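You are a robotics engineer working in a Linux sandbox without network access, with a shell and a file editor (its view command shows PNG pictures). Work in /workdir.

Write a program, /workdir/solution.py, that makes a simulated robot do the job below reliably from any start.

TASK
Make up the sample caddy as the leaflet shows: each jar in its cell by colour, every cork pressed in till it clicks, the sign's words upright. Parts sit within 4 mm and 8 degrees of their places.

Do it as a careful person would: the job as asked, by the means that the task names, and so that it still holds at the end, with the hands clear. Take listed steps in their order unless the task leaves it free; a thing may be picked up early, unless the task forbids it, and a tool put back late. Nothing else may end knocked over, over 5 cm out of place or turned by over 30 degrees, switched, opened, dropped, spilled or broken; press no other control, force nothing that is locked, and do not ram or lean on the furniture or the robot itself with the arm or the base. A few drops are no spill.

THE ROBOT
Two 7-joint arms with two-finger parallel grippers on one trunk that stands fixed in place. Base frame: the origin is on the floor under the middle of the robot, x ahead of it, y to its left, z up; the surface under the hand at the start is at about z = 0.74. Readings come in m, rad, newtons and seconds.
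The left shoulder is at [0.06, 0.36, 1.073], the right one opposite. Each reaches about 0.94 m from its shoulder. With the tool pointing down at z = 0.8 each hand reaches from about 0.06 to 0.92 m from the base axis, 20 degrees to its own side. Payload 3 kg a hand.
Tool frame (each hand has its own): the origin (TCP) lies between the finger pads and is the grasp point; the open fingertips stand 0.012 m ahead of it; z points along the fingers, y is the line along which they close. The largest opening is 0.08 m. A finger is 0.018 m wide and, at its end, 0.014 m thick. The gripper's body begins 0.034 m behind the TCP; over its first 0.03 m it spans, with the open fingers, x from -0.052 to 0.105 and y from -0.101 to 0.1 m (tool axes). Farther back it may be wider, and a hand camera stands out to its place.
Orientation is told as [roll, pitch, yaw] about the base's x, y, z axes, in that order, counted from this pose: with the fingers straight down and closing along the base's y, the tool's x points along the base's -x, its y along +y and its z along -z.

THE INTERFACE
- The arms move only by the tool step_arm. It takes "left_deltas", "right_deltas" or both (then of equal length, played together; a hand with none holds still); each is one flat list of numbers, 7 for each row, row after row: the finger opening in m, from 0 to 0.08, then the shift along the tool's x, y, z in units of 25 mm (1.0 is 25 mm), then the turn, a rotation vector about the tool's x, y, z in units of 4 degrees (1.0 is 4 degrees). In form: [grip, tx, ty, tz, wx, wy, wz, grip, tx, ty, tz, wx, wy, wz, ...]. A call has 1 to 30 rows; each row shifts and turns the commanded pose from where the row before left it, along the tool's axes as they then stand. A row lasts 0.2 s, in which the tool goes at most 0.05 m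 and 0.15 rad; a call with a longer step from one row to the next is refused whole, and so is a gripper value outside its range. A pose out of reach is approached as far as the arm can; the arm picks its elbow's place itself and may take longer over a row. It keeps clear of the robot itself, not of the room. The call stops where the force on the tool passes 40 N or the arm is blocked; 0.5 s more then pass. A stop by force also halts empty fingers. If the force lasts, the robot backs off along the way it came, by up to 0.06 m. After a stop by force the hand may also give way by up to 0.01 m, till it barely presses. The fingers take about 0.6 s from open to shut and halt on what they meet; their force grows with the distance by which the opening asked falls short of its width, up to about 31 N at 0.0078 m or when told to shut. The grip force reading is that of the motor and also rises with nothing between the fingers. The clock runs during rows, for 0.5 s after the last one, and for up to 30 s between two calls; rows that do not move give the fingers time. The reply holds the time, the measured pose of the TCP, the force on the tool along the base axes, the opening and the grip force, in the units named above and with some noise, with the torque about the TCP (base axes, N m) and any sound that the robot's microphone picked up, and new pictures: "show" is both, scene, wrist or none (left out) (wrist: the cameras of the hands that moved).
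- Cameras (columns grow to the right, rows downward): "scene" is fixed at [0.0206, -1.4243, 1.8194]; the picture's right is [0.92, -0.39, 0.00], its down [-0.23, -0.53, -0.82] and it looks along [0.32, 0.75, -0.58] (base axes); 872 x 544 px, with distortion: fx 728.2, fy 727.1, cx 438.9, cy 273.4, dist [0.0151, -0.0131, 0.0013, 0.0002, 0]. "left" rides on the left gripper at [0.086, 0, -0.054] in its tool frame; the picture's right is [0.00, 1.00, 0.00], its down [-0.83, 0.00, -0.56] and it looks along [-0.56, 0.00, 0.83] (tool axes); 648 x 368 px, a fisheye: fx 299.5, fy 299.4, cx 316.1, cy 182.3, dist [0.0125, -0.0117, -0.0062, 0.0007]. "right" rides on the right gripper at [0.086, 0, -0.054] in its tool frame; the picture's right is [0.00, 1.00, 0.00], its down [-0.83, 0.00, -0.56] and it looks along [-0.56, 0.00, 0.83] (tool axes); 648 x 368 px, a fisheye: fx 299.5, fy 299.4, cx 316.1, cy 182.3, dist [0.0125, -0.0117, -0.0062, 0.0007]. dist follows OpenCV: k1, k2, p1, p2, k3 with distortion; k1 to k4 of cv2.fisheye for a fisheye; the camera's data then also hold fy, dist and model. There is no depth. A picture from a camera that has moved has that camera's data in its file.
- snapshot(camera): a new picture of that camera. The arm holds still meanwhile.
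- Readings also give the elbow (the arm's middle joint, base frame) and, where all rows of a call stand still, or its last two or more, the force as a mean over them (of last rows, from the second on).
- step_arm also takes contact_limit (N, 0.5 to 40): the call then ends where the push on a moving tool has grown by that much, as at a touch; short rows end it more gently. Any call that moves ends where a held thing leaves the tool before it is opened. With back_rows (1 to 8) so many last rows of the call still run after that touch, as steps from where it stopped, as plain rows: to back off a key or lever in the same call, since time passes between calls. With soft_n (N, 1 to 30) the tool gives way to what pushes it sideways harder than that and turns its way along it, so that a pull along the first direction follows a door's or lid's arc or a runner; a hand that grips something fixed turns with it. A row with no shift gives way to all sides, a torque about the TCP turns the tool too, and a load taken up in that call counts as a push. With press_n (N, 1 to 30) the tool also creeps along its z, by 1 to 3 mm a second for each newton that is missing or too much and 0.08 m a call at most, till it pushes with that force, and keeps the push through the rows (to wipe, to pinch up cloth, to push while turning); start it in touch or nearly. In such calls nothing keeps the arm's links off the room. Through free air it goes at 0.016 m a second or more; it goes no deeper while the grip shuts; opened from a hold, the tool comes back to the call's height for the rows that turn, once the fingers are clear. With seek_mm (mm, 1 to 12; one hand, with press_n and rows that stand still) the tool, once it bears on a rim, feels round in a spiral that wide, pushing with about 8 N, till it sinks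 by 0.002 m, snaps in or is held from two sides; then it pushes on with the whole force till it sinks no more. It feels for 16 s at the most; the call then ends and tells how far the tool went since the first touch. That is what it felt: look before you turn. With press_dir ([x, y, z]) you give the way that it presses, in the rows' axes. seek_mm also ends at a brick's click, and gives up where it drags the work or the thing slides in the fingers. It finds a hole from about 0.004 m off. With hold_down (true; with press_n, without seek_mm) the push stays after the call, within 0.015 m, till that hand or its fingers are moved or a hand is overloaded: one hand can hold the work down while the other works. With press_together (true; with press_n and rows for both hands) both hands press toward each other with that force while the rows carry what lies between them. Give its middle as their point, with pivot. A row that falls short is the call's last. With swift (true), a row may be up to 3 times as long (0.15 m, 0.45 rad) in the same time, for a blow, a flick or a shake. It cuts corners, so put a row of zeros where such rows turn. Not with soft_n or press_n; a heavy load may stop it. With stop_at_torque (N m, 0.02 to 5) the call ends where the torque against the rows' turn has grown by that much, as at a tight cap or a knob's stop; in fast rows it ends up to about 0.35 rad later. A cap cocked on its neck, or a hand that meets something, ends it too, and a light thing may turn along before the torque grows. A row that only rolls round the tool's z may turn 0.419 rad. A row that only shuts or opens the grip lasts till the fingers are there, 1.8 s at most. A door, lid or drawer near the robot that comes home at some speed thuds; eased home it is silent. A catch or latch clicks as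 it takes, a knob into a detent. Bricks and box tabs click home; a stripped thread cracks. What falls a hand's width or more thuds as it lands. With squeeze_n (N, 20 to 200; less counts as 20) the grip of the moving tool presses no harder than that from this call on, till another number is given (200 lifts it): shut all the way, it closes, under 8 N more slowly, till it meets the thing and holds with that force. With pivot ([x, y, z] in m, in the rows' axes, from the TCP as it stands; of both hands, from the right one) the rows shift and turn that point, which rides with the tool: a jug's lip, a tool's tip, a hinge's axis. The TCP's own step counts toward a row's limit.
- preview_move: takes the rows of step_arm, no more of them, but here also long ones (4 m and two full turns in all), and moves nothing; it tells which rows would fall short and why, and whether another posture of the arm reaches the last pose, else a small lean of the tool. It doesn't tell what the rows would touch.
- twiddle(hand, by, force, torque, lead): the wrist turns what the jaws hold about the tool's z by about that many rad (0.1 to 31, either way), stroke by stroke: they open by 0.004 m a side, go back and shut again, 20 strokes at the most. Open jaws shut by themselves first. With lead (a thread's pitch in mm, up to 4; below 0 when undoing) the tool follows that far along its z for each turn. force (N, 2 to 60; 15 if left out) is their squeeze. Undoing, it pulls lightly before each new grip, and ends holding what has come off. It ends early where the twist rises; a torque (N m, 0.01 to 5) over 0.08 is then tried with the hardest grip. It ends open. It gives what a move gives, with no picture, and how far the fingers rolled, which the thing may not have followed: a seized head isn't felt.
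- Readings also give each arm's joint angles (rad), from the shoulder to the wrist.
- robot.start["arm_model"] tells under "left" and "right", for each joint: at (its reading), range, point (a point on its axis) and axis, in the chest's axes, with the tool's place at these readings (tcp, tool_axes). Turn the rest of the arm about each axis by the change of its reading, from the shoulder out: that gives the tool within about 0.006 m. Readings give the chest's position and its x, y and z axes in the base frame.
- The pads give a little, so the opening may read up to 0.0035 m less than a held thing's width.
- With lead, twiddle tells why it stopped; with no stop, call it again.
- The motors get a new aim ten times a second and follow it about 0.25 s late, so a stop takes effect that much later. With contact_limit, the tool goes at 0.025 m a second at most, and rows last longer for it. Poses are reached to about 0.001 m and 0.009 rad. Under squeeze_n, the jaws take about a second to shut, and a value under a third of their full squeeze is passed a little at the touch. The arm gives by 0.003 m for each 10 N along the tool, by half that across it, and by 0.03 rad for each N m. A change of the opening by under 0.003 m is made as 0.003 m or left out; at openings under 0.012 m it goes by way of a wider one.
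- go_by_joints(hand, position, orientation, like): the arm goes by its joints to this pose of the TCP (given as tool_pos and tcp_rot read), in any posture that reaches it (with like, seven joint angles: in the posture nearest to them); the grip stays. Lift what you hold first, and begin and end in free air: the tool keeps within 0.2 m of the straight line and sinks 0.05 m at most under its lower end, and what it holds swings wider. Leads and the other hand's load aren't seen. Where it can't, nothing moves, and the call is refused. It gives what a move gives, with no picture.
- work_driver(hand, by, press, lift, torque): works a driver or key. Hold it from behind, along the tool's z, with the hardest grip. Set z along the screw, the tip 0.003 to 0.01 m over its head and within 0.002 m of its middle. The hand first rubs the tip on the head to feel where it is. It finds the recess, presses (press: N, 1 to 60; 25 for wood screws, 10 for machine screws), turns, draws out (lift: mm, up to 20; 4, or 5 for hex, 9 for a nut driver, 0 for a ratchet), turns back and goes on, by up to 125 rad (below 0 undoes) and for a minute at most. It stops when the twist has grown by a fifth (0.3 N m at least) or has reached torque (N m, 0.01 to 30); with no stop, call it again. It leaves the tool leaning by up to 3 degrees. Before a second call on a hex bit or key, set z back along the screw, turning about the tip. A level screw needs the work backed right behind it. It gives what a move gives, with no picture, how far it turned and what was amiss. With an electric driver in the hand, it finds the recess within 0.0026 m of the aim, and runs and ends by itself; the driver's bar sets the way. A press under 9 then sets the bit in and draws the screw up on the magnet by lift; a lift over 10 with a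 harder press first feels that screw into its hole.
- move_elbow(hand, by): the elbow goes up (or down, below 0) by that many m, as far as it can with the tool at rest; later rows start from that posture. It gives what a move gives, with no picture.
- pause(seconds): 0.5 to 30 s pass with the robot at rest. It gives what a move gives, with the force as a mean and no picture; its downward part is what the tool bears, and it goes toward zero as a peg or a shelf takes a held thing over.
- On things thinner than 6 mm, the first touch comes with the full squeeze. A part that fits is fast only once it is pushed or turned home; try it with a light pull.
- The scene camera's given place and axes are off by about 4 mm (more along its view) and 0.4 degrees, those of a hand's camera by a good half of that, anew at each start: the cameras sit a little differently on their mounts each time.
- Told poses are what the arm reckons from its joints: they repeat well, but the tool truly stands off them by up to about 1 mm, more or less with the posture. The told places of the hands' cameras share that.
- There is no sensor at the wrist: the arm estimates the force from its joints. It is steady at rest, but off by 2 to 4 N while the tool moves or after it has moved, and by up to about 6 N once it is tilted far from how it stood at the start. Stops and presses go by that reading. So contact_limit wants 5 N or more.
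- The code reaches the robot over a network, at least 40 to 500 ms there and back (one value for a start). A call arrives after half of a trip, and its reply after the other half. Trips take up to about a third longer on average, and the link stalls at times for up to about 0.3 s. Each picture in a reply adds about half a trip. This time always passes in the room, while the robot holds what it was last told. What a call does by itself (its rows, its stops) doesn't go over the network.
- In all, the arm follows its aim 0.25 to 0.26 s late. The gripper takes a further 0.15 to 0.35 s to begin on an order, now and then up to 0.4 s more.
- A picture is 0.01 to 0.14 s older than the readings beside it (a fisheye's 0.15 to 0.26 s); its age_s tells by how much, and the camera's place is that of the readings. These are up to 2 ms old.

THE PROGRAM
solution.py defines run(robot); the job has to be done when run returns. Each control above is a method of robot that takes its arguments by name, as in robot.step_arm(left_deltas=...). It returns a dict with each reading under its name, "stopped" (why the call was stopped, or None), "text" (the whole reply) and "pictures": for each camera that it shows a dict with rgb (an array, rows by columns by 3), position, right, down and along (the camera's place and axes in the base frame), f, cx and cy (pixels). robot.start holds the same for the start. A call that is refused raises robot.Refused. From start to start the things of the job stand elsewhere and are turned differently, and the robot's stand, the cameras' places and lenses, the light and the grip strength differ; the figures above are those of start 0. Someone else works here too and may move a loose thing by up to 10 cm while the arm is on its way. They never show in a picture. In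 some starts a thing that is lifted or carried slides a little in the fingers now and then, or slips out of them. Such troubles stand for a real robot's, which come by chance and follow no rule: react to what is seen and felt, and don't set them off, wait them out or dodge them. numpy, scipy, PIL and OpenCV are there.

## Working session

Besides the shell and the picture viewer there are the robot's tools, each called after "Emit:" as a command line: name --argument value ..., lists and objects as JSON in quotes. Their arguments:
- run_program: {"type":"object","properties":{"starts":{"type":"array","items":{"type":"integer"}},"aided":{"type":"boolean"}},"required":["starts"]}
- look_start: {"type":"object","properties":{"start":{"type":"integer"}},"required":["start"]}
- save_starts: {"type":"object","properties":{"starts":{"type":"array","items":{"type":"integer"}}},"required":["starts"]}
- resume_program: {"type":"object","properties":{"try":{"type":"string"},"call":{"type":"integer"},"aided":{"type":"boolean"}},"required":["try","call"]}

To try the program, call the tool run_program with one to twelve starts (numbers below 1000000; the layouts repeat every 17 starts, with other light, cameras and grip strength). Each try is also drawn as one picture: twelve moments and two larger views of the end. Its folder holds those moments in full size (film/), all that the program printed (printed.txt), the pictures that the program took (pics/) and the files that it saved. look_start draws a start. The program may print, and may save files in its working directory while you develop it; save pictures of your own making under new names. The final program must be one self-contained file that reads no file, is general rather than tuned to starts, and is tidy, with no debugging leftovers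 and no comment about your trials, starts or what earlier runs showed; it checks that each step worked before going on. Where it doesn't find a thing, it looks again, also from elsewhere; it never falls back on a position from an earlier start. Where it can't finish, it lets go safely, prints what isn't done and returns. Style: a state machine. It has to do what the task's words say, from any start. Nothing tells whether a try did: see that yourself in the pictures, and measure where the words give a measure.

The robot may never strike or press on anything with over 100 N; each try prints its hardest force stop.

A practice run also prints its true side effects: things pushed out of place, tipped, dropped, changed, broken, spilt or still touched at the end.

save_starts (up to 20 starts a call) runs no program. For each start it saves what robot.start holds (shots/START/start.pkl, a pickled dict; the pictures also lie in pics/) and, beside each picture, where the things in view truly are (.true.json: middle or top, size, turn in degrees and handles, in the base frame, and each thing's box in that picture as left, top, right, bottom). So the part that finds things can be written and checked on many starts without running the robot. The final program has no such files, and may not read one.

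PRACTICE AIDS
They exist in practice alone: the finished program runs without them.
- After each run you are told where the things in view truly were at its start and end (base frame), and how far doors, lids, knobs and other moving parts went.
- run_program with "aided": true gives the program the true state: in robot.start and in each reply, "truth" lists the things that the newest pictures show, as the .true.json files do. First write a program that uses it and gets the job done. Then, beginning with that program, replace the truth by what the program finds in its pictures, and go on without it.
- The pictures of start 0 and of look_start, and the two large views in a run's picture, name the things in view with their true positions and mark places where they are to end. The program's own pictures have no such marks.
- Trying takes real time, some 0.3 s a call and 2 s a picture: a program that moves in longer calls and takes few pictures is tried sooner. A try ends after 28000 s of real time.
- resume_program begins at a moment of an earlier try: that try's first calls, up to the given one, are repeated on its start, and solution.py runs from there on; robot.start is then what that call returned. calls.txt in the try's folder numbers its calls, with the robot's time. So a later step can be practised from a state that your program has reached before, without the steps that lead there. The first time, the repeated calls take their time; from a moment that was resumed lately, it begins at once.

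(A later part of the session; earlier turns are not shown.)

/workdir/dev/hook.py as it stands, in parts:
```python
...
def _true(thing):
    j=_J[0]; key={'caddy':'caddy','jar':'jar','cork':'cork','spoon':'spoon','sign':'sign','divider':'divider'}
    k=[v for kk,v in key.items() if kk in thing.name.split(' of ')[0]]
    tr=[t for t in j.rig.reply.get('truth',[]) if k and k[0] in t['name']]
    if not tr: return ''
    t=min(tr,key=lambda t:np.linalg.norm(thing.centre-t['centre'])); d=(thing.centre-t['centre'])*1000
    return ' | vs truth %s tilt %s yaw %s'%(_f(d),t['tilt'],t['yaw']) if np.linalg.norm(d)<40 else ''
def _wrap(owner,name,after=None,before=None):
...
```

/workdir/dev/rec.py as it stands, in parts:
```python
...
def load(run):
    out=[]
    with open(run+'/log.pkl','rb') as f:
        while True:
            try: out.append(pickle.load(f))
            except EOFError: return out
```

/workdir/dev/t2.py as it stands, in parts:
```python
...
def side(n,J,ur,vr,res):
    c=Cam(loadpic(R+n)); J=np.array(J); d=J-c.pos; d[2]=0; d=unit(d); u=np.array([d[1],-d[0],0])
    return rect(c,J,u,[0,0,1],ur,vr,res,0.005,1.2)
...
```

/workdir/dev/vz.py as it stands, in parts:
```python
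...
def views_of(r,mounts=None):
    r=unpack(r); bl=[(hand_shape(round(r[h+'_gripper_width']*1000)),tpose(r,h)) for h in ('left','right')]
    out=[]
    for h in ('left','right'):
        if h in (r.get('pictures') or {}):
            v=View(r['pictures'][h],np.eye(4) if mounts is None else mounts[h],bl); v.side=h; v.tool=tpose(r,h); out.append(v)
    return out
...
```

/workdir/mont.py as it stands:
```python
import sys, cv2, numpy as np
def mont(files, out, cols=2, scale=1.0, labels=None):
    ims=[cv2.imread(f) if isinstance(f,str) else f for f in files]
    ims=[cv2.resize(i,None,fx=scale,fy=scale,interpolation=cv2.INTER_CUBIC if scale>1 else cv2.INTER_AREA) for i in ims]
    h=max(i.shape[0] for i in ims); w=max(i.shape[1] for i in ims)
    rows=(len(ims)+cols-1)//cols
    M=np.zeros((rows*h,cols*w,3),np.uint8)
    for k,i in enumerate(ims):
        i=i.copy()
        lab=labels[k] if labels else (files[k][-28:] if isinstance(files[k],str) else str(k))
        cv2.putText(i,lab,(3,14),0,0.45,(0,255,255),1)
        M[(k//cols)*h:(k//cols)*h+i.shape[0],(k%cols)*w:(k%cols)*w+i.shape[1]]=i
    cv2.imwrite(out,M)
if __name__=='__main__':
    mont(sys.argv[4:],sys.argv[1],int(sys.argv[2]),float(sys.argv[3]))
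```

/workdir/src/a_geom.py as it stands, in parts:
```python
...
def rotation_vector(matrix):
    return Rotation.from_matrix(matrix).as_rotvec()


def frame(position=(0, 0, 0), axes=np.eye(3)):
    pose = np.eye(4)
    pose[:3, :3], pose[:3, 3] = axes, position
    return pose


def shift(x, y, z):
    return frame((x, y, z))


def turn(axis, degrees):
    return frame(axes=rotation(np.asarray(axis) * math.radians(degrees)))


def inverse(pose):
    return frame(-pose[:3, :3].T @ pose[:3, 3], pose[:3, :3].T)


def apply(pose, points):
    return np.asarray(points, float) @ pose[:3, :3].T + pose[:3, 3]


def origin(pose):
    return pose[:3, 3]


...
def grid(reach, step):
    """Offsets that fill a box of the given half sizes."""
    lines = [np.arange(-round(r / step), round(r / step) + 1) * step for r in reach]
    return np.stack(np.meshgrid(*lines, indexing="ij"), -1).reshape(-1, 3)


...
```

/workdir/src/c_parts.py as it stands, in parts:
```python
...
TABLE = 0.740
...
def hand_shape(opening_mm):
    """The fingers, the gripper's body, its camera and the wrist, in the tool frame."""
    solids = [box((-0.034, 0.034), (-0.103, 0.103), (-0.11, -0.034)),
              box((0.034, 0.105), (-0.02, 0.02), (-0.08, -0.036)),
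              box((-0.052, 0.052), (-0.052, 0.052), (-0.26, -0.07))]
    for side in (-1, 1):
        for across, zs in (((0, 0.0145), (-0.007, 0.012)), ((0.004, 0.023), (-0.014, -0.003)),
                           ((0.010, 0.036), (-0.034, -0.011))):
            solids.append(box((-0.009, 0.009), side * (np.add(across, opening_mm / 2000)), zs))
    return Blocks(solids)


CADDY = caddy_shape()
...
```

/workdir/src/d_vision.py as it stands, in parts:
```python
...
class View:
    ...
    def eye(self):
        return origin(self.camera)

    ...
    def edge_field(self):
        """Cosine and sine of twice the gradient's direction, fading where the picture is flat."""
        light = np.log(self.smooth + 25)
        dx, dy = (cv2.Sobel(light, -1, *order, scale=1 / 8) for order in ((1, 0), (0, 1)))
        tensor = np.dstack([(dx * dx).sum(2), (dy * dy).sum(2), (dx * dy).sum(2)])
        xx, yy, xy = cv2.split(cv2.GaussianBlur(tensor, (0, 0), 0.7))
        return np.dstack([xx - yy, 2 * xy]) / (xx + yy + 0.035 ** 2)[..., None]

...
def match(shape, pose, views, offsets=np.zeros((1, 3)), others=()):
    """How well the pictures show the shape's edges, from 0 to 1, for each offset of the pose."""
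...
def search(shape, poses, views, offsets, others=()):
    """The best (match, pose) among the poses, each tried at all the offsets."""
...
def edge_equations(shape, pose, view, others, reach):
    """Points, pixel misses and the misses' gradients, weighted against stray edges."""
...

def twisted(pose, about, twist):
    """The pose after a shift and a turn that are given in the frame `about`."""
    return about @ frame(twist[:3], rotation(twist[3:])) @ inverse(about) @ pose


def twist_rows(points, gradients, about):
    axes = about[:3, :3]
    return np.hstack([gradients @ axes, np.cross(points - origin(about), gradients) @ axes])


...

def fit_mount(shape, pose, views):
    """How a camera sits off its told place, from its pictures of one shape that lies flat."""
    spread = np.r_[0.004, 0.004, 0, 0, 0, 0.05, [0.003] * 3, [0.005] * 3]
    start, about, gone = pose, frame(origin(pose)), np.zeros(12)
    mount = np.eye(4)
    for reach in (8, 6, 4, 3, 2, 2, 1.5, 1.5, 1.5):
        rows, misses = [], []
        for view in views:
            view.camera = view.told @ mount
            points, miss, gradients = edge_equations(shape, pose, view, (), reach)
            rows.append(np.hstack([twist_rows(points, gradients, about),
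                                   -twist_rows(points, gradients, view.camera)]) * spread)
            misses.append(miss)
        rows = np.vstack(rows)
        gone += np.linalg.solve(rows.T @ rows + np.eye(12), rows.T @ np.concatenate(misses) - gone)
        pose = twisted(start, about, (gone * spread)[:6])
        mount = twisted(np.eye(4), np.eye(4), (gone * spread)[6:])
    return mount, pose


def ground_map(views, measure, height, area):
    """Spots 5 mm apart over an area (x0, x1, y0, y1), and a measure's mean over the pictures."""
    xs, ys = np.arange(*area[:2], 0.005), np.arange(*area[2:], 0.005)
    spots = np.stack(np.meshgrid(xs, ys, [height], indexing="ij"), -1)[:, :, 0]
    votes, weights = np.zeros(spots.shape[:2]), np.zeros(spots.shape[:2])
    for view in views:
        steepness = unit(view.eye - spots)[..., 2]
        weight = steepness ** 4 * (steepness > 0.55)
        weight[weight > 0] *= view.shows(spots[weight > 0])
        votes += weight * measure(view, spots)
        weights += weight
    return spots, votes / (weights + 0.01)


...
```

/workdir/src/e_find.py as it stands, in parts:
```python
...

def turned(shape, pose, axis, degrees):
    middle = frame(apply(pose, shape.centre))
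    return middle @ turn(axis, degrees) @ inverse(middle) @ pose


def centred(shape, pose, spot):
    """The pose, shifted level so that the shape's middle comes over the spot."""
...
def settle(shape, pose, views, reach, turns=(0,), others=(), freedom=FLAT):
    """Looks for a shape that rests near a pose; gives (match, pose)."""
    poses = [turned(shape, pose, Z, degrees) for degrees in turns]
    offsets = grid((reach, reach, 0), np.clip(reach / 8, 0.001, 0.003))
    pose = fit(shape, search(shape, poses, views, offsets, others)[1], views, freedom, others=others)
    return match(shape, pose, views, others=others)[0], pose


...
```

```bash
cd /workdir; for r in runs/011_*; do echo "## $r"; awk '/== insert .*divider/{p=1; print} /== press|== recover/{p=0} p&&/see_load|> sink|TROUBLE/{print} p&&/contact_limit|seek_mm|TEXT/{print}' $r/log.txt | cut -c1-200 | sed -e 's/vs truth//' -e "s/{'contact_limit': /{cl/" | grep -v '> sink' | head -14; done | cut -c1-190 | head -90
```

```text
## runs/011_start0
## runs/011_start11
[ 51 150.1 c9] == insert long divider
[ 52 154.4 c9]   see_load long divider score 0.83 slid [0.1 -0.4 -0.1] [-0.0 -0.0 0.1]  |  [0.0 -1.2 0.3] tilt 0 yaw -90.0
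[ 56 160.0 c9]   play r 4  {cl6} [422.4 15.3 813.8] err [-0.1 0.3 0.2] [0.00 -0.17 0.16] w 2.2 F [1.0, 0.2, 0.6]  |  [-0.2 -0.8 0.1] tilt 0 yaw -90.0
[ 56 160.0 c9]     TEXT ['stopped in row 3 (right hand): TOUCH']
[ 57 168.4 c9]   play r 2  {'press_n': 10, 'seek_mm': 3} [422.8 16.0 789.8] err [0.0 0.0 0.0] [0.00 0.00 0.00] w 2.2 F [0.1, 0.9, 1.0]  |  [0.2 -1.1 0.1] tilt 0 yaw -90.0
[ 57 168.4 c9]     TEXT ['the right tool went since the first touch: [0.0001, 0.0007, 0.0]', 'stopped in row 2 (right hand): it sank and bears again, or is held from two sides;']
[ 71 199.3 c10] == insert first short divider
[ 72 203.8 c10]   see_load first short divider score 0.82 slid [-1.7 -0.9 0.0] [-0.0 -0.6 0.0]  |  [1.8 -1.1 -0.2] tilt 0 yaw -180.0
[ 76 209.2 c10]   play r 2  {cl6} [422.6 40.4 820.6] err [-0.1 0.7 0.2] [0.08 0.04 0.19] w 2.2 F [0.1, -1.2, 0.9]  |  [1.2 -0.5 0.3] tilt 1 yaw -180.0
[ 76 209.2 c10]     TEXT ['stopped in row 2 (right hand): TOUCH']
[ 77 216.4 c10]   play r 2  {'press_n': 10, 'seek_mm': 3} [424.4 41.4 806.1] err [0.0 0.0 0.0] [0.00 0.00 0.00] w 2.2 F [-0.4, -0.2, 2.7]  |  [2.0 -0.7 -0.2] tilt 1 yaw -180.0
[ 77 216.4 c10]     TEXT ['the right tool went since the first touch: [0.0009, 0.001, 0.0001]', 'stopped in row 2 (right hand): it sank and bears again, or is held from two sides;']
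[ 91 247.1 c10] == insert second short divider
[ 92 251.6 c11]   see_load second short divider score 0.74 slid [-1.6 -1.2 -0.1] [0.0 0.1 -0.0]  |  [-0.1 -1.2 0.0] tilt 0 yaw -180.0
## runs/011_start13
[ 43 111.7 c9] == insert long divider
[ 44 115.3 c9]   see_load long divider score 0.85 slid [-0.5 -0.6 0.1] [-0.1 -0.5 0.3]  |  [0.6 -0.4 0.1] tilt 0 yaw -90.0
[ 48 119.2 c9]   play r 4  {cl6} [422.3 -164.8 819.0] err [-0.1 1.1 0.0] [-0.05 0.06 -0.03] w 2.4 F [0.8, 1.7, -0.1]  |  [-0.1 -0.5 0.2] tilt 1 yaw -90.0
[ 48 119.2 c9]     TEXT ['stopped in row 2 (right hand): TOUCH']
[ 49 123.2 c9]   play r 2  {'press_n': 10, 'seek_mm': 3} [422.1 -163.4 791.4] err [0.0 0.0 0.0] [0.00 0.00 0.00] w 2.4 F [0.1, 0.2, 0.7]  |  [0.7 0.1 0.6] tilt 0 yaw -90.0
[ 49 123.2 c9]     TEXT ['the right tool went since the first touch: [-0.0005, 0.0012, -0.0271]', 'stopped in row 2 (right hand): it sank and bears again, or is held from two sides;']
[ 63 148.6 c10] == insert first short divider
[ 64 152.8 c10]   see_load first short divider score 0.84 slid [-2.2 -0.5 -0.3] [0.0 -1.5 0.1]  |  [1.3 0.1 0.1] tilt 0 yaw 180.0
[ 68 156.6 c10]   play r 2  {cl6} [421.4 -138.2 821.8] err [0.1 1.1 0.1] [0.09 -0.05 -0.31] w 2.4 F [0.4, 2.3, 0.4]  |  [1.6 -0.7 -0.1] tilt 1 yaw 180.0
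[ 68 156.6 c10]     TEXT ['stopped in row 2 (right hand): TOUCH']
[ 69 163.7 c10]   play r 2  {'press_n': 10, 'seek_mm': 3} [422.0 -136.9 806.2] err [0.0 0.0 0.0] [0.00 0.00 0.00] w 2.4 F [0.4, 3.7, -0.1]  |  [1.2 -0.4 0.3] tilt 1 yaw -180.0
[ 69 163.7 c10]     TEXT ['the right tool went since the first touch: [0.0, 0.0007, 0.0001]', 'stopped in row 2 (right hand): it sank and bears again, or is held from two sides;']
[ 83 188.6 c10] == insert second short divider
[ 84 192.5 c11]   see_load second short divider score 0.83 slid [-3.4 -0.6 3.4] [0.0 -0.8 0.1]  |  [2.6 0.1 -1.2] tilt 0 yaw 180.0
## runs/011_start16
[ 50 125.6 c9] == insert long divider
[ 51 129.5 c9]   see_load long divider score 0.76 slid [0.5 -0.9 -0.1] [-0.1 0.2 0.0]  |  [0.4 0.4 -0.4] tilt 0 yaw -90.0
[ 55 133.1 c9]   play r 4  {cl6} [448.5 106.3 819.4] err [-0.4 0.5 0.1] [-0.15 -0.01 -0.17] w 2.3 F [-0.3, 0.4, 0.1]  |  [1.4 1.2 -0.2] tilt 3 yaw -91.0
[ 55 133.1 c9]     TEXT ['stopped in row 2 (right hand): TOUCH']
[ 56 142.2 c9]   play r 2  {'press_n': 10, 'seek_mm': 3} [449.6 106.1 791.4] err [0.0 0.0 0.0] [0.00 0.00 0.00] w 2.3 F [-0.6, -1.4, 2.4]  |  [1.5 0.5 -0.1] tilt 0 yaw -90.0
[ 56 142.2 c9]     TEXT ['the right tool went since the first touch: [0.0001, -0.0008, -0.0036]', 'stopped in row 2 (right hand): it sank and bears again, or is held from two sides;']
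[ 70 166.2 c10] == insert first short divider
[ 71 170.3 c10]   see_load first short divider score 0.69 slid [-0.9 0.6 -0.1] [-0.0 0.0 -0.0]  |  [1.6 1.2 0.5] tilt 0 yaw -180.0
[ 75 173.9 c10]   play r 2  {cl6} [448.7 131.3 806.4] err [-0.1 -0.7 -0.7] [0.03 0.01 0.41] w 2.3 F [0.6, 0.1, 0.3]  |  [1.3 0.8 -0.3] tilt 0 yaw 180.0
[ 89 198.2 c11] == insert second short divider
[ 90 202.3 c11]   see_load second short divider score 0.77 slid [-0.8 0.6 0.0] [0.0 -0.6 -0.0]  |  [1.3 0.8 -0.0] tilt 0 yaw 180.0
[ 94 206.1 c11]   play r 2  {cl6} [450.6 81.6 808.5] err [0.4 0.4 1.5] [-0.02 -0.04 -0.15] w 2.3 F [-0.1, 1.1, -0.6]  |  [2.1 0.2 -0.2] tilt 1 yaw 180.0
## runs/011_start2
[ 43 110.2 c10] == insert long divider
[ 44 114.3 c10]   see_load long divider score 0.82 slid [-0.6 0.5 0.0] [0.1 0.0 -0.2]  |  [-1.6 0.5 0.3] tilt 0 yaw -90.0
[ 48 118.1 c10]   play r 4  {cl6} [422.3 113.9 820.0] err [-0.3 -0.3 -0.2] [-0.06 -0.12 -0.09] w 2.3 F [-0.5, 1.5, 0.9]  |  [-1.2 2.1 0.2] tilt 3 yaw -91.0
[ 48 118.1 c10]     TEXT ['stopped in row 2 (right hand): TOUCH']
[ 49 122.7 c10]   play r 2  {'press_n': 10, 'seek_mm': 3} [422.3 116.4 805.0] err [0.0 0.0 0.0] [0.00 0.00 0.00] w 2.3 F [-0.5, 1.2, 1.7]  |  [-1.2 3.1 -0.8] tilt 12 yaw -91.0
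[ 49 122.7 c10]     TEXT ['the right tool went since the first touch: [-0.0001, 0.0018, -0.0105]', 'stopped in row 2 (right hand): it sank and bears again, or is held from two sides;']
## runs/011_start4
[ 51 132.2 c9] == insert long divider
[ 52 136.1 c9]   see_load long divider score 0.81 slid [0.3 -1.5 -0.1] [0.0 -0.2 -0.0]  |  [0.7 -0.7 0.4] tilt 0 yaw -90.0
[ 56 141.2 c9]   play r 4  {cl6} [423.6 16.4 791.1] err [0.2 0.9 -0.0] [-0.06 0.16 -0.09] w 2.3 F [0.1, 1.2, 0.5]  |  [1.1 -0.6 0.5] tilt 0 yaw -90.0
[ 56 141.2 c9]     TEXT ['stopped in row 4 (right hand): TOUCH']
[ 70 167.3 c10] == insert first short divider
[ 71 171.5 c10]   see_load first short divider score 0.78 slid [-2.2 -0.5 -0.5] [0.0 -1.8 -0.0]  |  [0.9 -0.2 1.0] tilt 0 yaw -179.0
[ 75 175.7 c10]   play r 2  {cl6} [422.3 41.6 806.7] err [0.5 -0.3 0.4] [-0.11 -0.11 -0.13] w 2.3 F [1.3, 1.7, 1.3]  |  [1.3 -0.9 0.8] tilt 2 yaw -179.0
[ 89 201.3 c11] == insert second short divider
[ 90 205.6 c11]   see_load second short divider score 0.82 slid [-2.1 -0.4 -0.5] [0.0 -1.8 -0.0]  |  [1.7 -0.7 0.6] tilt 0 yaw -180.0
[ 94 209.7 c11]   play r 2  {cl6} [423.2 -6.9 807.0] err [1.0 0.0 0.6] [0.10 -0.16 -0.08] w 2.3 F [2.8, -1.7, 1.8]  |  [1.4 -0.3 0.6] tilt 1 yaw -180.0
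## runs/011_start5
[ 69 206.4 c23] == insert long divider
[ 70 210.4 c24]   see_load long divider score 0.81 slid [0.8 -1.2 -0.1] [-0.0 -0.1 -0.0]  |  [1.0 -1.1 0.2] tilt 0 yaw -90.0
[ 74 215.3 c24]   play r 4  {cl6} [423.1 17.0 791.2] err [0.2 0.2 0.1] [0.11 0.19 -0.47] w 2.2 F [0.6, 1.8, 1.5]  |  [1.2 -1.3 0.3] tilt 0 yaw -90.0
[ 74 215.3 c24]     TEXT ['stopped in row 4 (right hand): TOUCH']
[ 88 240.2 c24] == insert first short divider
[ 89 244.4 c24]   see_load first short divider score 0.82 slid [-1.2 -0.8 -2.8] [-0.0 -2.2 -0.0]  |  [1.1 -1.1 2.9] tilt 1 yaw -180.0
[ 93 248.5 c24]   play r 2  {cl6} [423.8 42.0 806.3] err [1.2 -0.0 -0.2] [-0.03 0.04 -0.51] w 2.2 F [1.0, 0.8, 1.5]  |  [1.0 -0.8 3.6] tilt 2 yaw -180.0
[ 93 248.5 c24]     TEXT ['stopped in row 2 (right hand): TOUCH']
[107 272.8 c25] == insert second short divider
[108 276.9 c25]   see_load second short divider score 0.81 slid [-1.5 -0.2 -0.1] [0.0 -0.4 -0.0]  |  [0.7 -0.9 0.2] tilt 0 yaw -180.0
[112 280.6 c25]   play r 2  {cl6} [423.0 -8.2 821.1] err [0.7 0.3 0.1] [-0.01 0.20 -0.15] w 2.2 F [1.2, 1.3, 0.4]  |  [1.4 -0.4 0.2] tilt 0 yaw -180.0
[112 280.6 c25]     TEXT ['stopped in row 2 (right hand): TOUCH']
[113 284.1 c25]   play r 2  {'press_n': 10, 'seek_mm': 3} [423.1 -7.2 806.0] err [0.0 0.0 0.0] [0.00 0.00 0.00] w 2.2 F [1.2, 2.1, 1.8]  |  [0.4 -0.4 0.1] tilt 0 yaw -180.0
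[113 284.1 c25]     TEXT ['the right tool went since the first touch: [0.0, 0.0008, -0.0149]', 'stopped in row 2 (right hand): it sank and bears again, or is held from two sides;']
## runs/011_start9
```

```bash
cd /workdir; python3 - <<'E'
import pickle,numpy as np
s=pickle.load(open('shots/0/start.pkl','rb'))
m=s['arm_model']['left']
for k,v in m.items(): print(k,np.round(v,3).tolist() if not isinstance(v,str) else v)
print(s['arm_model']['right']['range'])
print([k for k in s])
E
grep -n "slipped" -B6 runs/011_start13/log.txt | cut -c1-170 | head -50
```

```text
at [0.521, -0.035, 0.082, 2.285, 0.004, 0.892, 0.601]
range [[-2.862, 2.862], [-1.728, 1.728], [-2.862, 2.862], [0.105, 3.037], [-2.862, 2.862], [-0.576, 3.124], [-3.648, 2.077]]
point [[0.06, 0.36, 0.0], [0.06, 0.36, 0.0], [0.05, 0.366, 0.316], [0.118, 0.319, 0.319], [0.407, 0.12, 0.142], [0.407, 0.12, 0.142], [0.48, 0.071, 0.035]]
axis [[0.0, 0.0, -1.0], [0.498, 0.867, 0.0], [0.03, -0.018, -0.999], [0.567, 0.824, 0.003], [-0.642, 0.44, 0.628], [0.565, 0.825, 0.0], [0.0, -0.0, 1.0]]
286-[144 313.9 c14]     settle 0.73 [748.4 420.7 748.0] tilt 0.0 yaw 0.0 moved [0.4 -0.4 0.0]
287-[144 313.9 c14]   see_round blue jar True [748.4 420.7 748.0] tilt 0.0 yaw 0.0  | vs truth [-0.6 0.7 0.0] tilt 0 yaw 52.0
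288-[145 315.5 c14]   play l 1   [748.2 420.9 836.7] err [-0.2 0.2 0.2] [0.37 0.20 -0.32] w 59.1 F [-0.7, -1.1, -1.3] 
289-[146 317.3 c14]   play l 4  {'contact_limit': 9} [748.5 420.5 806.4] err [0.1 -0.2 -0.1] [0.37 0.20 -0.32] w 59.1 F [-0.8, -2.6, -2.6] 
290-[147 319.3 c14]   play l 1   [748.8 420.5 807.1] err [0.4 -0.2 0.6] [0.28 0.28 -0.32] w 30.9 F [-0.1, -2.5, 0.2] 
291-[147 319.3 c14] == insert blue jar
292:[148 321.3 c14] TROUBLE the blue jar has slipped out of the fingers
--
337-[167 366.0 c17]     settle 0.70 [687.3 344.8 748.0] tilt 0.0 yaw 0.0 moved [0.8 -0.5 0.0]
338-[167 366.0 c17]   see_round orange jar True [687.3 344.8 748.0] tilt 0.0 yaw 0.0  | vs truth [-0.7 0.8 0.0] tilt 0 yaw -94.0
339-[168 367.6 c17]   play l 1   [686.9 345.0 836.9] err [-0.4 0.2 0.4] [0.24 0.08 -0.32] w 59.1 F [-1.8, -1.6, -2.6] 
340-[169 369.4 c17]   play l 4  {'contact_limit': 9} [686.7 344.8 806.3] err [-0.6 0.0 -0.2] [0.24 0.08 -0.32] w 59.1 F [-1.6, -1.3, -1.8] 
341-[170 370.9 c17]   play l 1   [687.0 344.9 807.4] err [-0.3 0.1 0.9] [0.24 0.08 -0.32] w 30.6 F [-1.4, -1.7, 0.4] 
342-[170 370.9 c17] == insert orange jar
343:[171 372.6 c17] TROUBLE the orange jar has slipped out of the fingers
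--
777-[325 761.6 c109] == recover cork of the purple jar
778-[325 761.6 c109] == find cork of the purple jar
779-[326 777.0 c110]   play l 9 L  [519.1 120.4 999.0] err [-0.9 0.4 -1.0] [-0.14 0.01 -0.08] w 2.4 F [-0.8, -0.6, -2.5]  | vs truth [-0.0 -0.1 -0.5] tilt 42 yaw 35.0
780-[326 777.0 c110]   play r 9 L  [521.4 -420.3 999.6] err [1.4 -0.3 -0.4] [0.11 0.33 0.46] w 80.1 F [1.5, 0.9, 1.8] 
781-[327 779.3 c110]   play l 6 L  [719.6 120.8 999.0] err [-0.4 0.8 -1.0] [-0.11 -0.04 -0.08] w 2.4 F [0.0, -0.5, -3.0]  | vs truth [0.5 0.3 -0.5] tilt 42 yaw 35.0
782-[327 779.3 c110]   play r 6 L  [721.7 -418.6 999.2] err [0.0 0.0 0.0] [0.13 0.20 0.48] w 80.1 F [-0.5, 1.9, 1.0] 
783:[328 781.4 c110] TROUBLE the sign has slipped out of the fingersTraceback (most recent call last):
  File "<stdin>", line 4, in <module>
    return _wrapfunc(a, 'round', decimals=decimals, out=out)
    return _wrapit(obj, method, *args, **kwds)
    result = getattr(arr, method)(*args, **kwds)
numpy._core._exceptions._UFuncOutputCastingError: Cannot cast ufunc 'multiply' output from dtype('float64') to dtype('bool') with casting rule 'same_kind'
```

```bash
cd /workdir; python3 - <<'E'
import pickle,numpy as np
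s=pickle.load(open('shots/0/start.pkl','rb'))
m=s['arm_model']['left']
print(list(m)); print({k:m[k] for k in m if k not in('at','range','point','axis')})
print(s['arm_model']['right']['range'],s['arm_model']['right']['at'],s['arm_model']['right']['axis'])
print([k for k in s])
E
cat dev/lay.py | head -30; cat dev/rec.py; python3 dev/lay.py 2>&1 | head -60 | cut -c1-220
```

```text
['at', 'range', 'point', 'axis', 'slides', 'tcp', 'tool_axes']
{'slides': [False, False, False, False, False, False, False], 'tcp': [0.4799, 0.0706, -0.0653], 'tool_axes': [[-1.0, 0.0001, 0.0002], [0.0001, 1.0, 0.0001], [-0.0002, 0.0001, -1.0]]}
[[-2.86234, 2.86234], [-1.72788, 1.72788], [-2.86234, 2.86234], [0.10472, 3.03687], [-2.86234, 2.86234], [-0.57596, 3.12414], [-3.64774, 2.07694]] [-0.00105, -0.42028, 0.00541, 2.5049, 0.00262, 1.05645, 0.00244] [[0.0, 0.0, 1.0], [0.001, 1.0, 0.0], [-0.408, 0.0004, 0.913], [-0.004, 1.0, -0.0022], [0.8708, 0.0024, -0.4916], [-0.0027, 1.0, 0.0001], [0.0004, 0.0001, -1.0]]
['stopped', 'text', 'time_s', 'left_tool_pos', 'left_tcp_rot', 'left_ft_force', 'left_moment', 'left_gripper_width', 'left_grip_force', 'left_joint angles', 'left_elbow', 'right_tool_pos', 'right_tcp_rot', 'right_ft_force', 'right_moment', 'right_gripper_width', 'right_grip_force', 'right_joint angles', 'right_elbow', 'chest position', 'chest axes', 'pictures', 'arm_model']
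import json,glob,numpy as np,cv2,sys
sys.path.insert(0,'/workdir')
from mont import mont
def truth(s):
    out={}
    for c in ('scene','left','right'):
        d=json.load(open(f'/workdir/shots/{s}/pics/000_{c}.true.json'))
        for t in (d if isinstance(d,list) else d.get('things',d)): out[(t['name'],tuple(t['centre']))]=t
    return list(out.values())
if __name__=='__main__':
  ims=[]
  for s in range(17):
    im=np.full((300,480,3),255,np.uint8)
    P=lambda x,y:(int((0.65-y)*400-20),int((1.05-x)*400))
    for x in np.arange(.4,1.01,.1): cv2.line(im,P(x,.7),P(x,-.7),(230,230,230))
    for y in np.arange(-.5,.61,.1): cv2.line(im,P(.3,y),P(1.1,y),(230,230,230) if abs(y)>.01 else (150,150,150))
    j=0
    for t in truth(s):
        c=t['centre']; n=t['name']; a=np.radians(t['yaw'])
        if 'jar' in n:
            col=[(0,160,0),(0,220,220),(0,0,220),(160,0,160),(0,140,255),(220,80,0)][j%6]; j+=1
            cv2.circle(im,P(*c[:2]),9,col,-1 if t['tilt']<5 else 2)
        elif 'cork' in n: cv2.circle(im,P(*c[:2]),6,(60,110,160),-1 if t['tilt']<5 else 1); 
        else:
            u=np.array([np.cos(a),np.sin(a)])*t['size'][0]/2; v=np.array([-np.sin(a),np.cos(a)])*t['size'][1]/2
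            q=[np.array(c[:2])+i*u+k*v for i,k in ((1,1),(1,-1),(-1,-1),(-1,1))]
            cv2.polylines(im,[np.array([P(*p) for p in q])],True,(0,0,0),1)
            if 'caddy' in n: cv2.circle(im,P(*(np.array(c[:2])+u*.82)),2,(0,0,255),-1)
        if t['tilt']>5: cv2.putText(im,str(t['tilt']),P(c[0],c[1]-.025),0,.35,(0,0,255))
    cv2.putText(im,str(s),(5,290),0,.7,(0,0,0),2); cv2.rectangle(im,(0,0),(479,299),(0,0,0))
"""dev only: records replies so that a run can be replayed offline"""
import pickle, time, cv2, numpy as np
def pack(r):
    r=dict(r)
    if r.get('pictures'):
        r['pictures']={k:{**v,'rgb':cv2.imencode('.png',np.asarray(v['rgb']),[cv2.IMWRITE_PNG_COMPRESSION,1])[1]} for k,v in r['pictures'].items()}
    return r
def unpack(r):
    r=dict(r)
    if r.get('pictures'):
        r['pictures']={k:{**v,'rgb':cv2.imdecode(v['rgb'],1)} for k,v in r['pictures'].items()}
    return r
class Rec:
    def __init__(s,robot,resume=None):
        s._old=[]; start=robot.start
        if resume:
            s._old=[l for l in load(resume[0]) if 'refused' not in l[2]][:resume[1]+1]; start=unpack(s._old[0][2])
        s._r=robot; s.start=start; s.Refused=robot.Refused; s._f=open('log.pkl','wb'); s.n=0; s.last=start; s.diverged=[]
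        pickle.dump(('start',{},pack(start),time.time()),s._f); s._f.flush()
    def __getattr__(s,name):
        f=getattr(s._r,name)
        def call(**kw):
            if s.n+1<len(s._old):
                s.n+=1; l=s._old[s.n]; pickle.dump(l,s._f); s._old[s.n]=None
                for k,v in kw.items():
                    if k.endswith('deltas') and (len(v)!=len(l[1].get(k,[])) or np.abs(np.subtract(v,l[1][k])).max()>.02): s.diverged.append(s.n); print('diverged',s.n) if len(s.diverged)<3 else 0
                s.last=unpack(l[2]); return s.last
            try: r=f(**kw)
            except s.Refused as e:
                pickle.dump((name,kw,{'refused':str(e)},time.time()),s._f); s._f.flush(); raise
            s.n+=1; s.last=r
            pickle.dump((name,kw,pack(r),time.time()),s._f); s._f.flush()
            return r
        return call
def load(run):
    out=[]
    with open(run+'/log.pkl','rb') as f:
        while True:
            try: out.append(pickle.load(f))
            except EOFError: return out
```

```bash
cd /workdir; tail -3 dev/lay.py; ls -t v | head -3
```

```text
    cv2.putText(im,str(s),(5,290),0,.7,(0,0,0),2); cv2.rectangle(im,(0,0),(479,299),(0,0,0))
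    ims.append(im)
  mont(ims,'/workdir/v/a.png',4,0.95,['']*17)
a.png
b.png
s2.png
```

View /workdir/v/a.png

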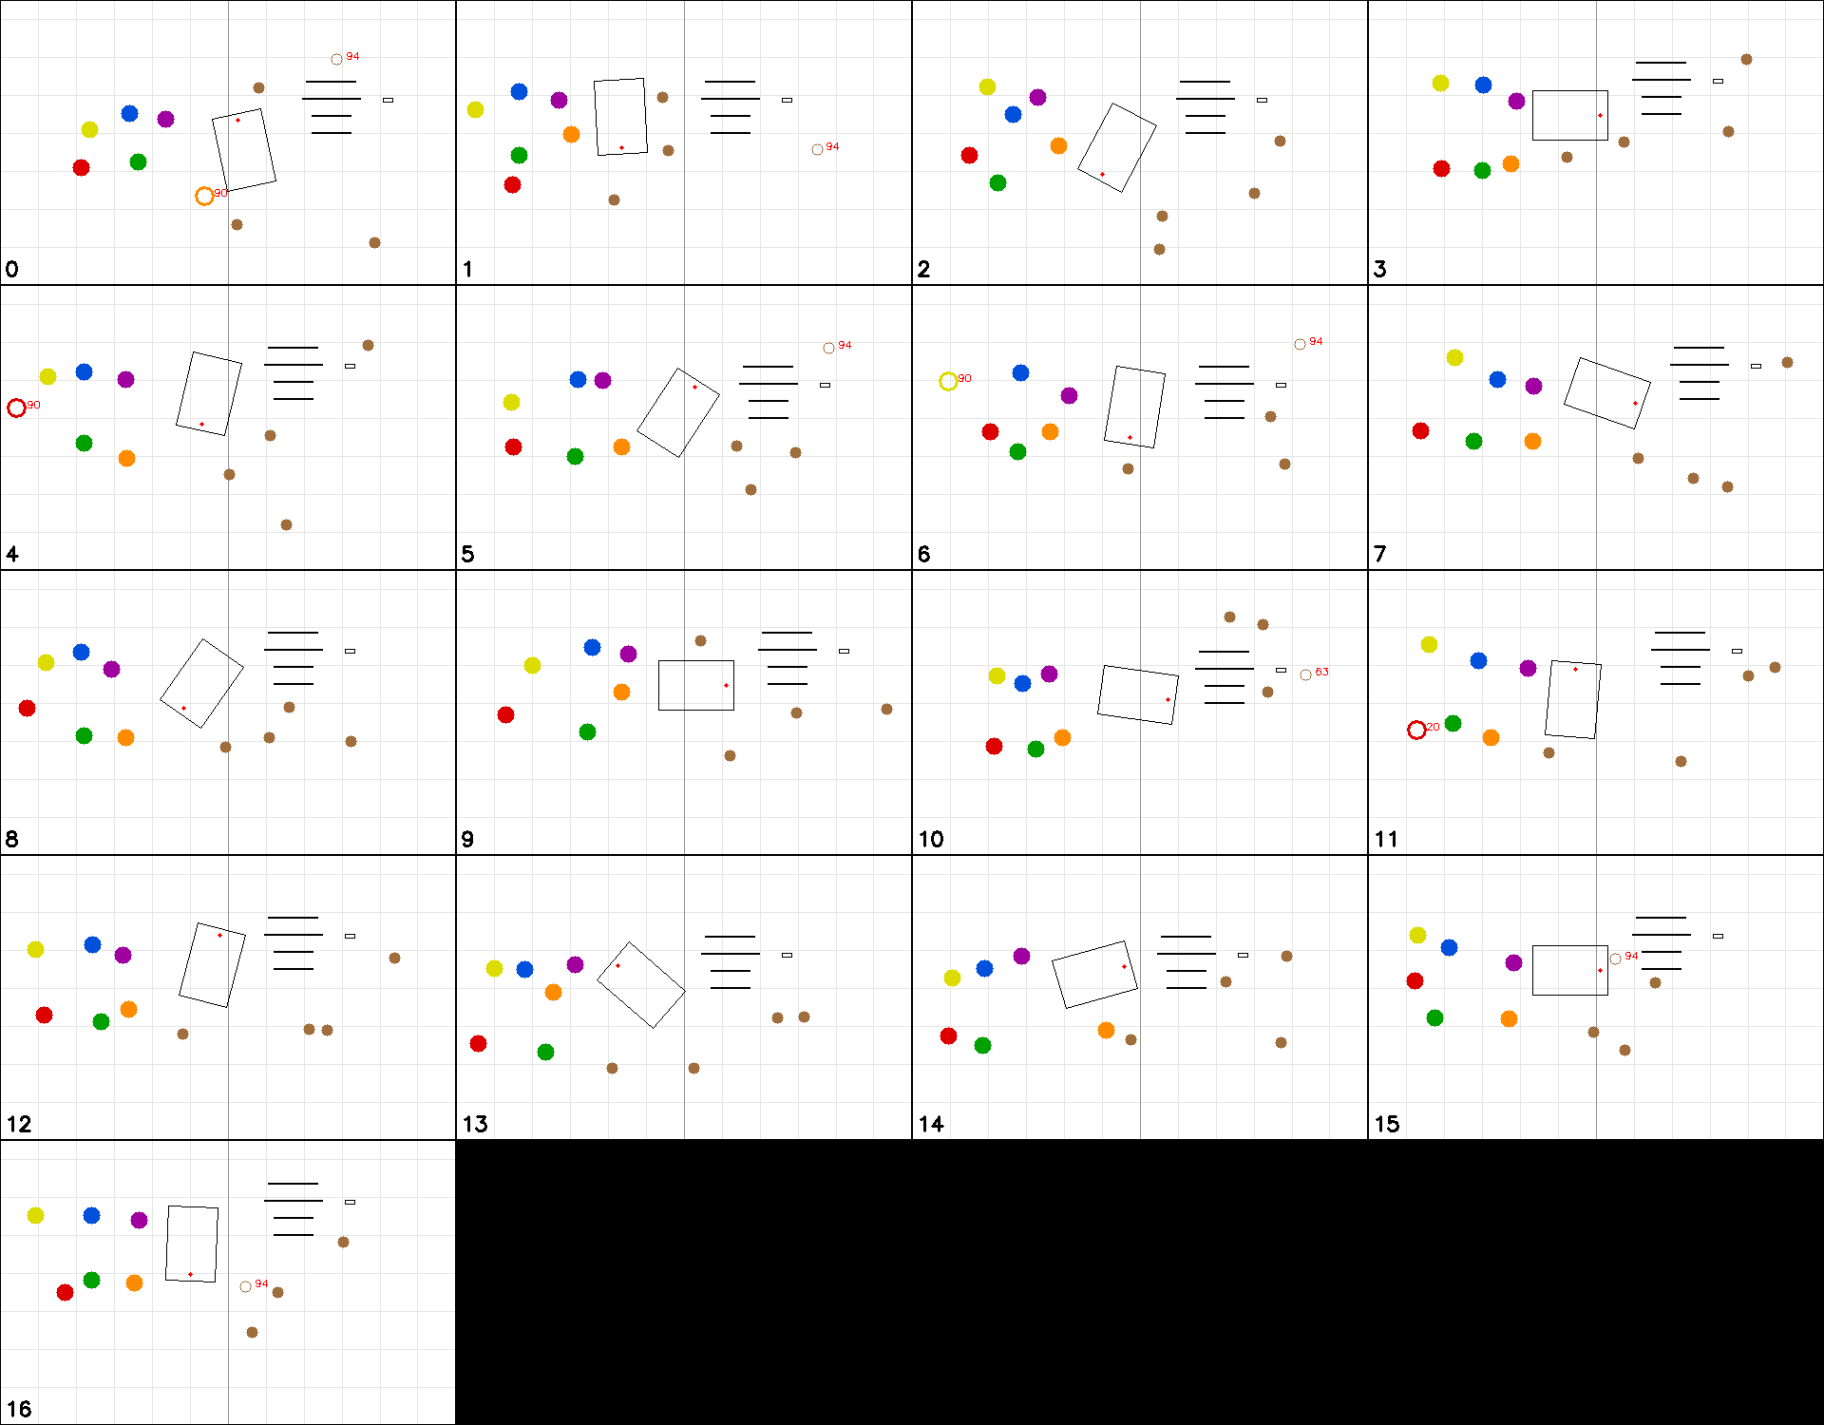

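```bash
cd /workdir; cp -r src /tmp/src_v2; python3 - <<'E'
import re
def sub(f,a,b,n=1):
    s=open(f).read(); assert s.count(a)>=1,(f,a); open(f,'w').write(s.replace(a,b) if n==0 else s.replace(a,b,n))
sub('src/c_parts.py','(-0.26, -0.07))]','(-0.26, -0.055))]')
sub('src/d_vision.py','0.035 ** 2','0.018 ** 2')
s=open('src/d_vision.py').read()
a=s.index('def fit_mount'); b=s.index('def ground_map')
s=s[:a]+'''def fit_mount(shape, pose, views):
    """How a camera sits off its told place, from its pictures of one shape that lies flat."""
    spread = np.r_[0.004, 0.004, 0, 0, 0, 0.05, [0.003] * 3, [0.005] * 3]
    start, about, gone = pose, frame(origin(pose)), np.zeros(12)
    for view in views:
        view.camera = view.told
    poses = [turned(shape, pose, Z, degrees) for degrees in (-1, 0, 1)]
    offsets = [origin(search(shape, poses, [view], grid([0.009] * 3, 0.001))[1]) - origin(pose) for view in views]
    rows = np.vstack([np.c_[X, Y, -view.told[:3, :3]] for view in views])
    shifts = [0, 1, 6, 7, 8]
    gone[shifts] = np.linalg.lstsq(rows, np.concatenate(offsets), rcond=None)[0] / spread[shifts]
    for reach in (6, 4, 3, 2, 2, 1.5, 1.5, 1.5):
        pose = twisted(start, about, (gone * spread)[:6])
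        mount = twisted(np.eye(4), np.eye(4), (gone * spread)[6:])
        rows, misses = [], []
        for view in views:
            view.camera = view.told @ mount
            points, miss, gradients = edge_equations(shape, pose, view, (), reach)
            rows.append(np.hstack([twist_rows(points, gradients, about),
                                   -twist_rows(points, gradients, view.camera)]) * spread)
            misses.append(miss)
        rows = np.vstack(rows)
        gone += np.linalg.solve(rows.T @ rows + np.eye(12), rows.T @ np.concatenate(misses) - gone)
    return mount, pose


'''+s[b:]
# turned() is needed by fit_mount: move it next to twisted
t='''def turned(shape, pose, axis, degrees):
    middle = frame(apply(pose, shape.centre))
    return middle @ turn(axis, degrees) @ inverse(middle) @ pose


'''
s=s.replace('def twisted(',t+'def twisted(',1)
open('src/d_vision.py','w').write(s)
sub('src/e_find.py',t,'')
E
cat > /tmp/cal.py <<'E'
exec(open('/workdir/dev/vz.py').read())
import re
for run in sorted(glob.glob('/workdir/runs/011_*')):
    L=load(run); T=open(run+'/log.txt').read().splitlines()
    for i,l in enumerate(T):
        if ' mount ' in l:
            n=int(l[1:4]); idx=[k for k in range(n,0,-1) if L[k][2].get('pictures')][:3][::-1]
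            views=[views_of(L[k][2])[0] for k in idx]
            tr=[t for k in idx for t in L[k][2]['truth'] if 'caddy' in t['name']][0]
            p0=shift(tr['centre'][0]+.002,tr['centre'][1]-.002,TABLE)@turn(Z,tr['yaw'])
            t=time.time(); s,p=settle(CADDY,p0,views,0.008,(-2,0,2)); m,p=fit_mount(CADDY,p,views)
            print(run[-7:],n,views[0].side[0],'%.2f'%s,(origin(m)*1000).round(1),np.degrees(rotation_vector(m[:3,:3])).round(2),((origin(p)-tr['centre'])[:2]*1000).round(1),np.round([match(CADDY,p,[v])[0] for v in views],2),'%.1fs'%(time.time()-t),'| old',l.split('mount')[1][:22])
            if n>45: break
E
python3 /tmp/cal.py
```

```text
_start0 17 r 0.69 [ 0.2  2.3 -2.9] [ 0.04 -0.04 -0.02] [0.9 1.4] [0.91 0.9  0.9 ] 0.5s | old  [0.23 2.32 -2.90] [0.
_start0 21 l 0.59 [2.6 1.4 4.2] [-0.3   0.03 -0.01] [-0.6 -0.5] [0.9  0.91 0.9 ] 0.4s | old  [0.53 -0.48 2.62] [-0
_start0 35 r 0.70 [ 0.2  2.3 -2.8] [ 0.03 -0.06 -0.04] [1.1 1.3] [0.9 0.9 0.9] 0.4s | old  [0.26 2.30 -2.76] [0.
_start0 39 l 0.61 [2.5 1.4 4.1] [-0.28  0.02 -0.03] [-0.8 -0.3] [0.9  0.91 0.89] 0.4s | old  [0.67 -0.58 2.55] [-0
_start0 58 r 0.72 [ 0.4  2.4 -2.7] [ 0.07 -0.09 -0.07] [1.3 1.2] [0.91 0.9  0.9 ] 0.4s | old  [0.38 2.36 -2.73] [0.
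start11 17 r 0.91 [-0.5  0.7 -1.4] [0.16 0.03 0.03] [ 0.3 -0.7] [0.92 0.9  0.9 ] 0.4s | old  [-0.47 0.68 -1.39] [0
start11 21 l 0.82 [ 2.1 -1.   0.9] [ 0.   -0.14 -0.11] [-0.5  1.9] [0.9  0.91 0.9 ] 0.4s | old  [2.06 -1.05 0.97] [-0
start13 18 l 0.69 [1.8 1.7 0.8] [-0.01 -0.06 -0.07] [-0.6  0.1] [0.9  0.91 0.89] 0.5s | old  [1.76 1.73 0.77] [-0.
start13 22 r 0.91 [-0.8 -0.2 -0.7] [-0.11  0.03  0.04] [ 0.4 -1. ] [0.91 0.89 0.89] 0.4s | old  [-0.80 -0.24 -0.69] [
start16 17 l 0.63 [ 3.  -1.4 -3.3] [0.13 0.13 0.04] [-0.7 -0.8] [0.89 0.89 0.89] 0.4s | old  [2.95 -1.40 -3.26] [0
start16 21 r 0.63 [-0.3  1.8  2.9] [-0.09  0.04  0.03] [0.9 1.2] [0.86 0.86 0.86] 0.4s | old  [-0.30 1.81 2.86] [-0
_start2 17 r 0.65 [ 2.2  2.  -0.2] [-0.17  0.19  0.09] [-1.2  0.4] [0.9  0.9  0.89] 0.4s | old  [2.23 2.07 -0.24] [-0
_start2 21 l 0.80 [ 0.1 -0.  -3. ] [-0.23  0.13  0.08] [ 0.4 -0.7] [0.9  0.91 0.9 ] 0.4s | old  [0.10 -0.02 -3.03] [-
_start4 18 l 0.60 [3.1 1.1 0.7] [ 0.1  -0.04 -0.07] [-1.1  0.1] [0.88 0.89 0.87] 0.4s | old  [3.09 1.07 0.65] [0.1
_start4 22 r 0.71 [ 2.4  1.3 -1.1] [ 0.01  0.03 -0.02] [0.8 0. ] [0.9  0.9  0.89] 0.5s | old  [2.35 1.32 -1.05] [0.
_start5 17 r 0.72 [-1.7  0.9  1.8] [-0.19  0.01  0.03] [ 0.7 -1. ] [0.9  0.9  0.89] 0.5s | old  [-1.72 0.90 1.77] [-0
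_start5 21 l 0.62 [ 1.8  2.4 -0.1] [-0.19  0.09  0.04] [-1.  -0.2] [0.89 0.9  0.89] 0.4s | old  [-0.07 0.01 -1.52] [-
_start5 30 r 0.72 [-2.   1.   1.8] [-0.17  0.03  0.04] [ 0.6 -1. ] [0.91 0.9  0.89] 0.4s | old  [-1.99 1.02 1.76] [-0
_start5 34 l 0.61 [ 1.8  2.1 -0.1] [-0.25  0.12  0.07] [-0.8 -0.2] [0.89 0.9  0.89] 0.4s | old  [0.78 1.29 -0.68] [-0
_start5 43 r 0.70 [-2.   1.1  1.7] [-0.19  0.02  0.04] [ 0.8 -1.1] [0.91 0.9  0.9 ] 0.4s | old  [-2.07 1.07 1.74] [-0
_start5 47 l 0.61 [ 1.8  2.4 -0.2] [-0.18  0.08  0.02] [-1.1 -0.3] [0.9  0.9  0.89] 0.4s | old  [1.80 2.38 -0.15] [-0
_start9 17 r 0.59 [3.3 2.4 3.3] [-0.12  0.12  0.02] [-0.7 -0.4] [0.91 0.9  0.9 ] 0.4s | old  [1.03 1.83 2.71] [-0.
_start9 26 r 0.61 [3.1 2.2 3.2] [-0.14  0.1   0.01] [-0.6 -0.5] [0.91 0.91 0.89] 0.4s | old  [0.74 1.35 2.47] [-0.
_start9 35 r 0.59 [3.2 2.3 3. ] [-0.14  0.08 -0.  ] [-0.3 -0.6] [0.91 0.9  0.9 ] 0.4s | old  [0.87 1.62 2.41] [-0.
_start9 44 r 0.63 [3.3 1.6 2.9] [-0.24  0.07  0.01] [-0.6 -0.4] [0.9  0.91 0.89] 0.4s | old  [0.82 0.53 2.22] [-0.
_start9 53 r 0.61 [2.9 1.9 3.8] [-0.16  0.09  0.01] [-0.1 -0.5] [0.9  0.9  0.89] 0.4s | old  [0.12 1.12 3.18] [-0.
```

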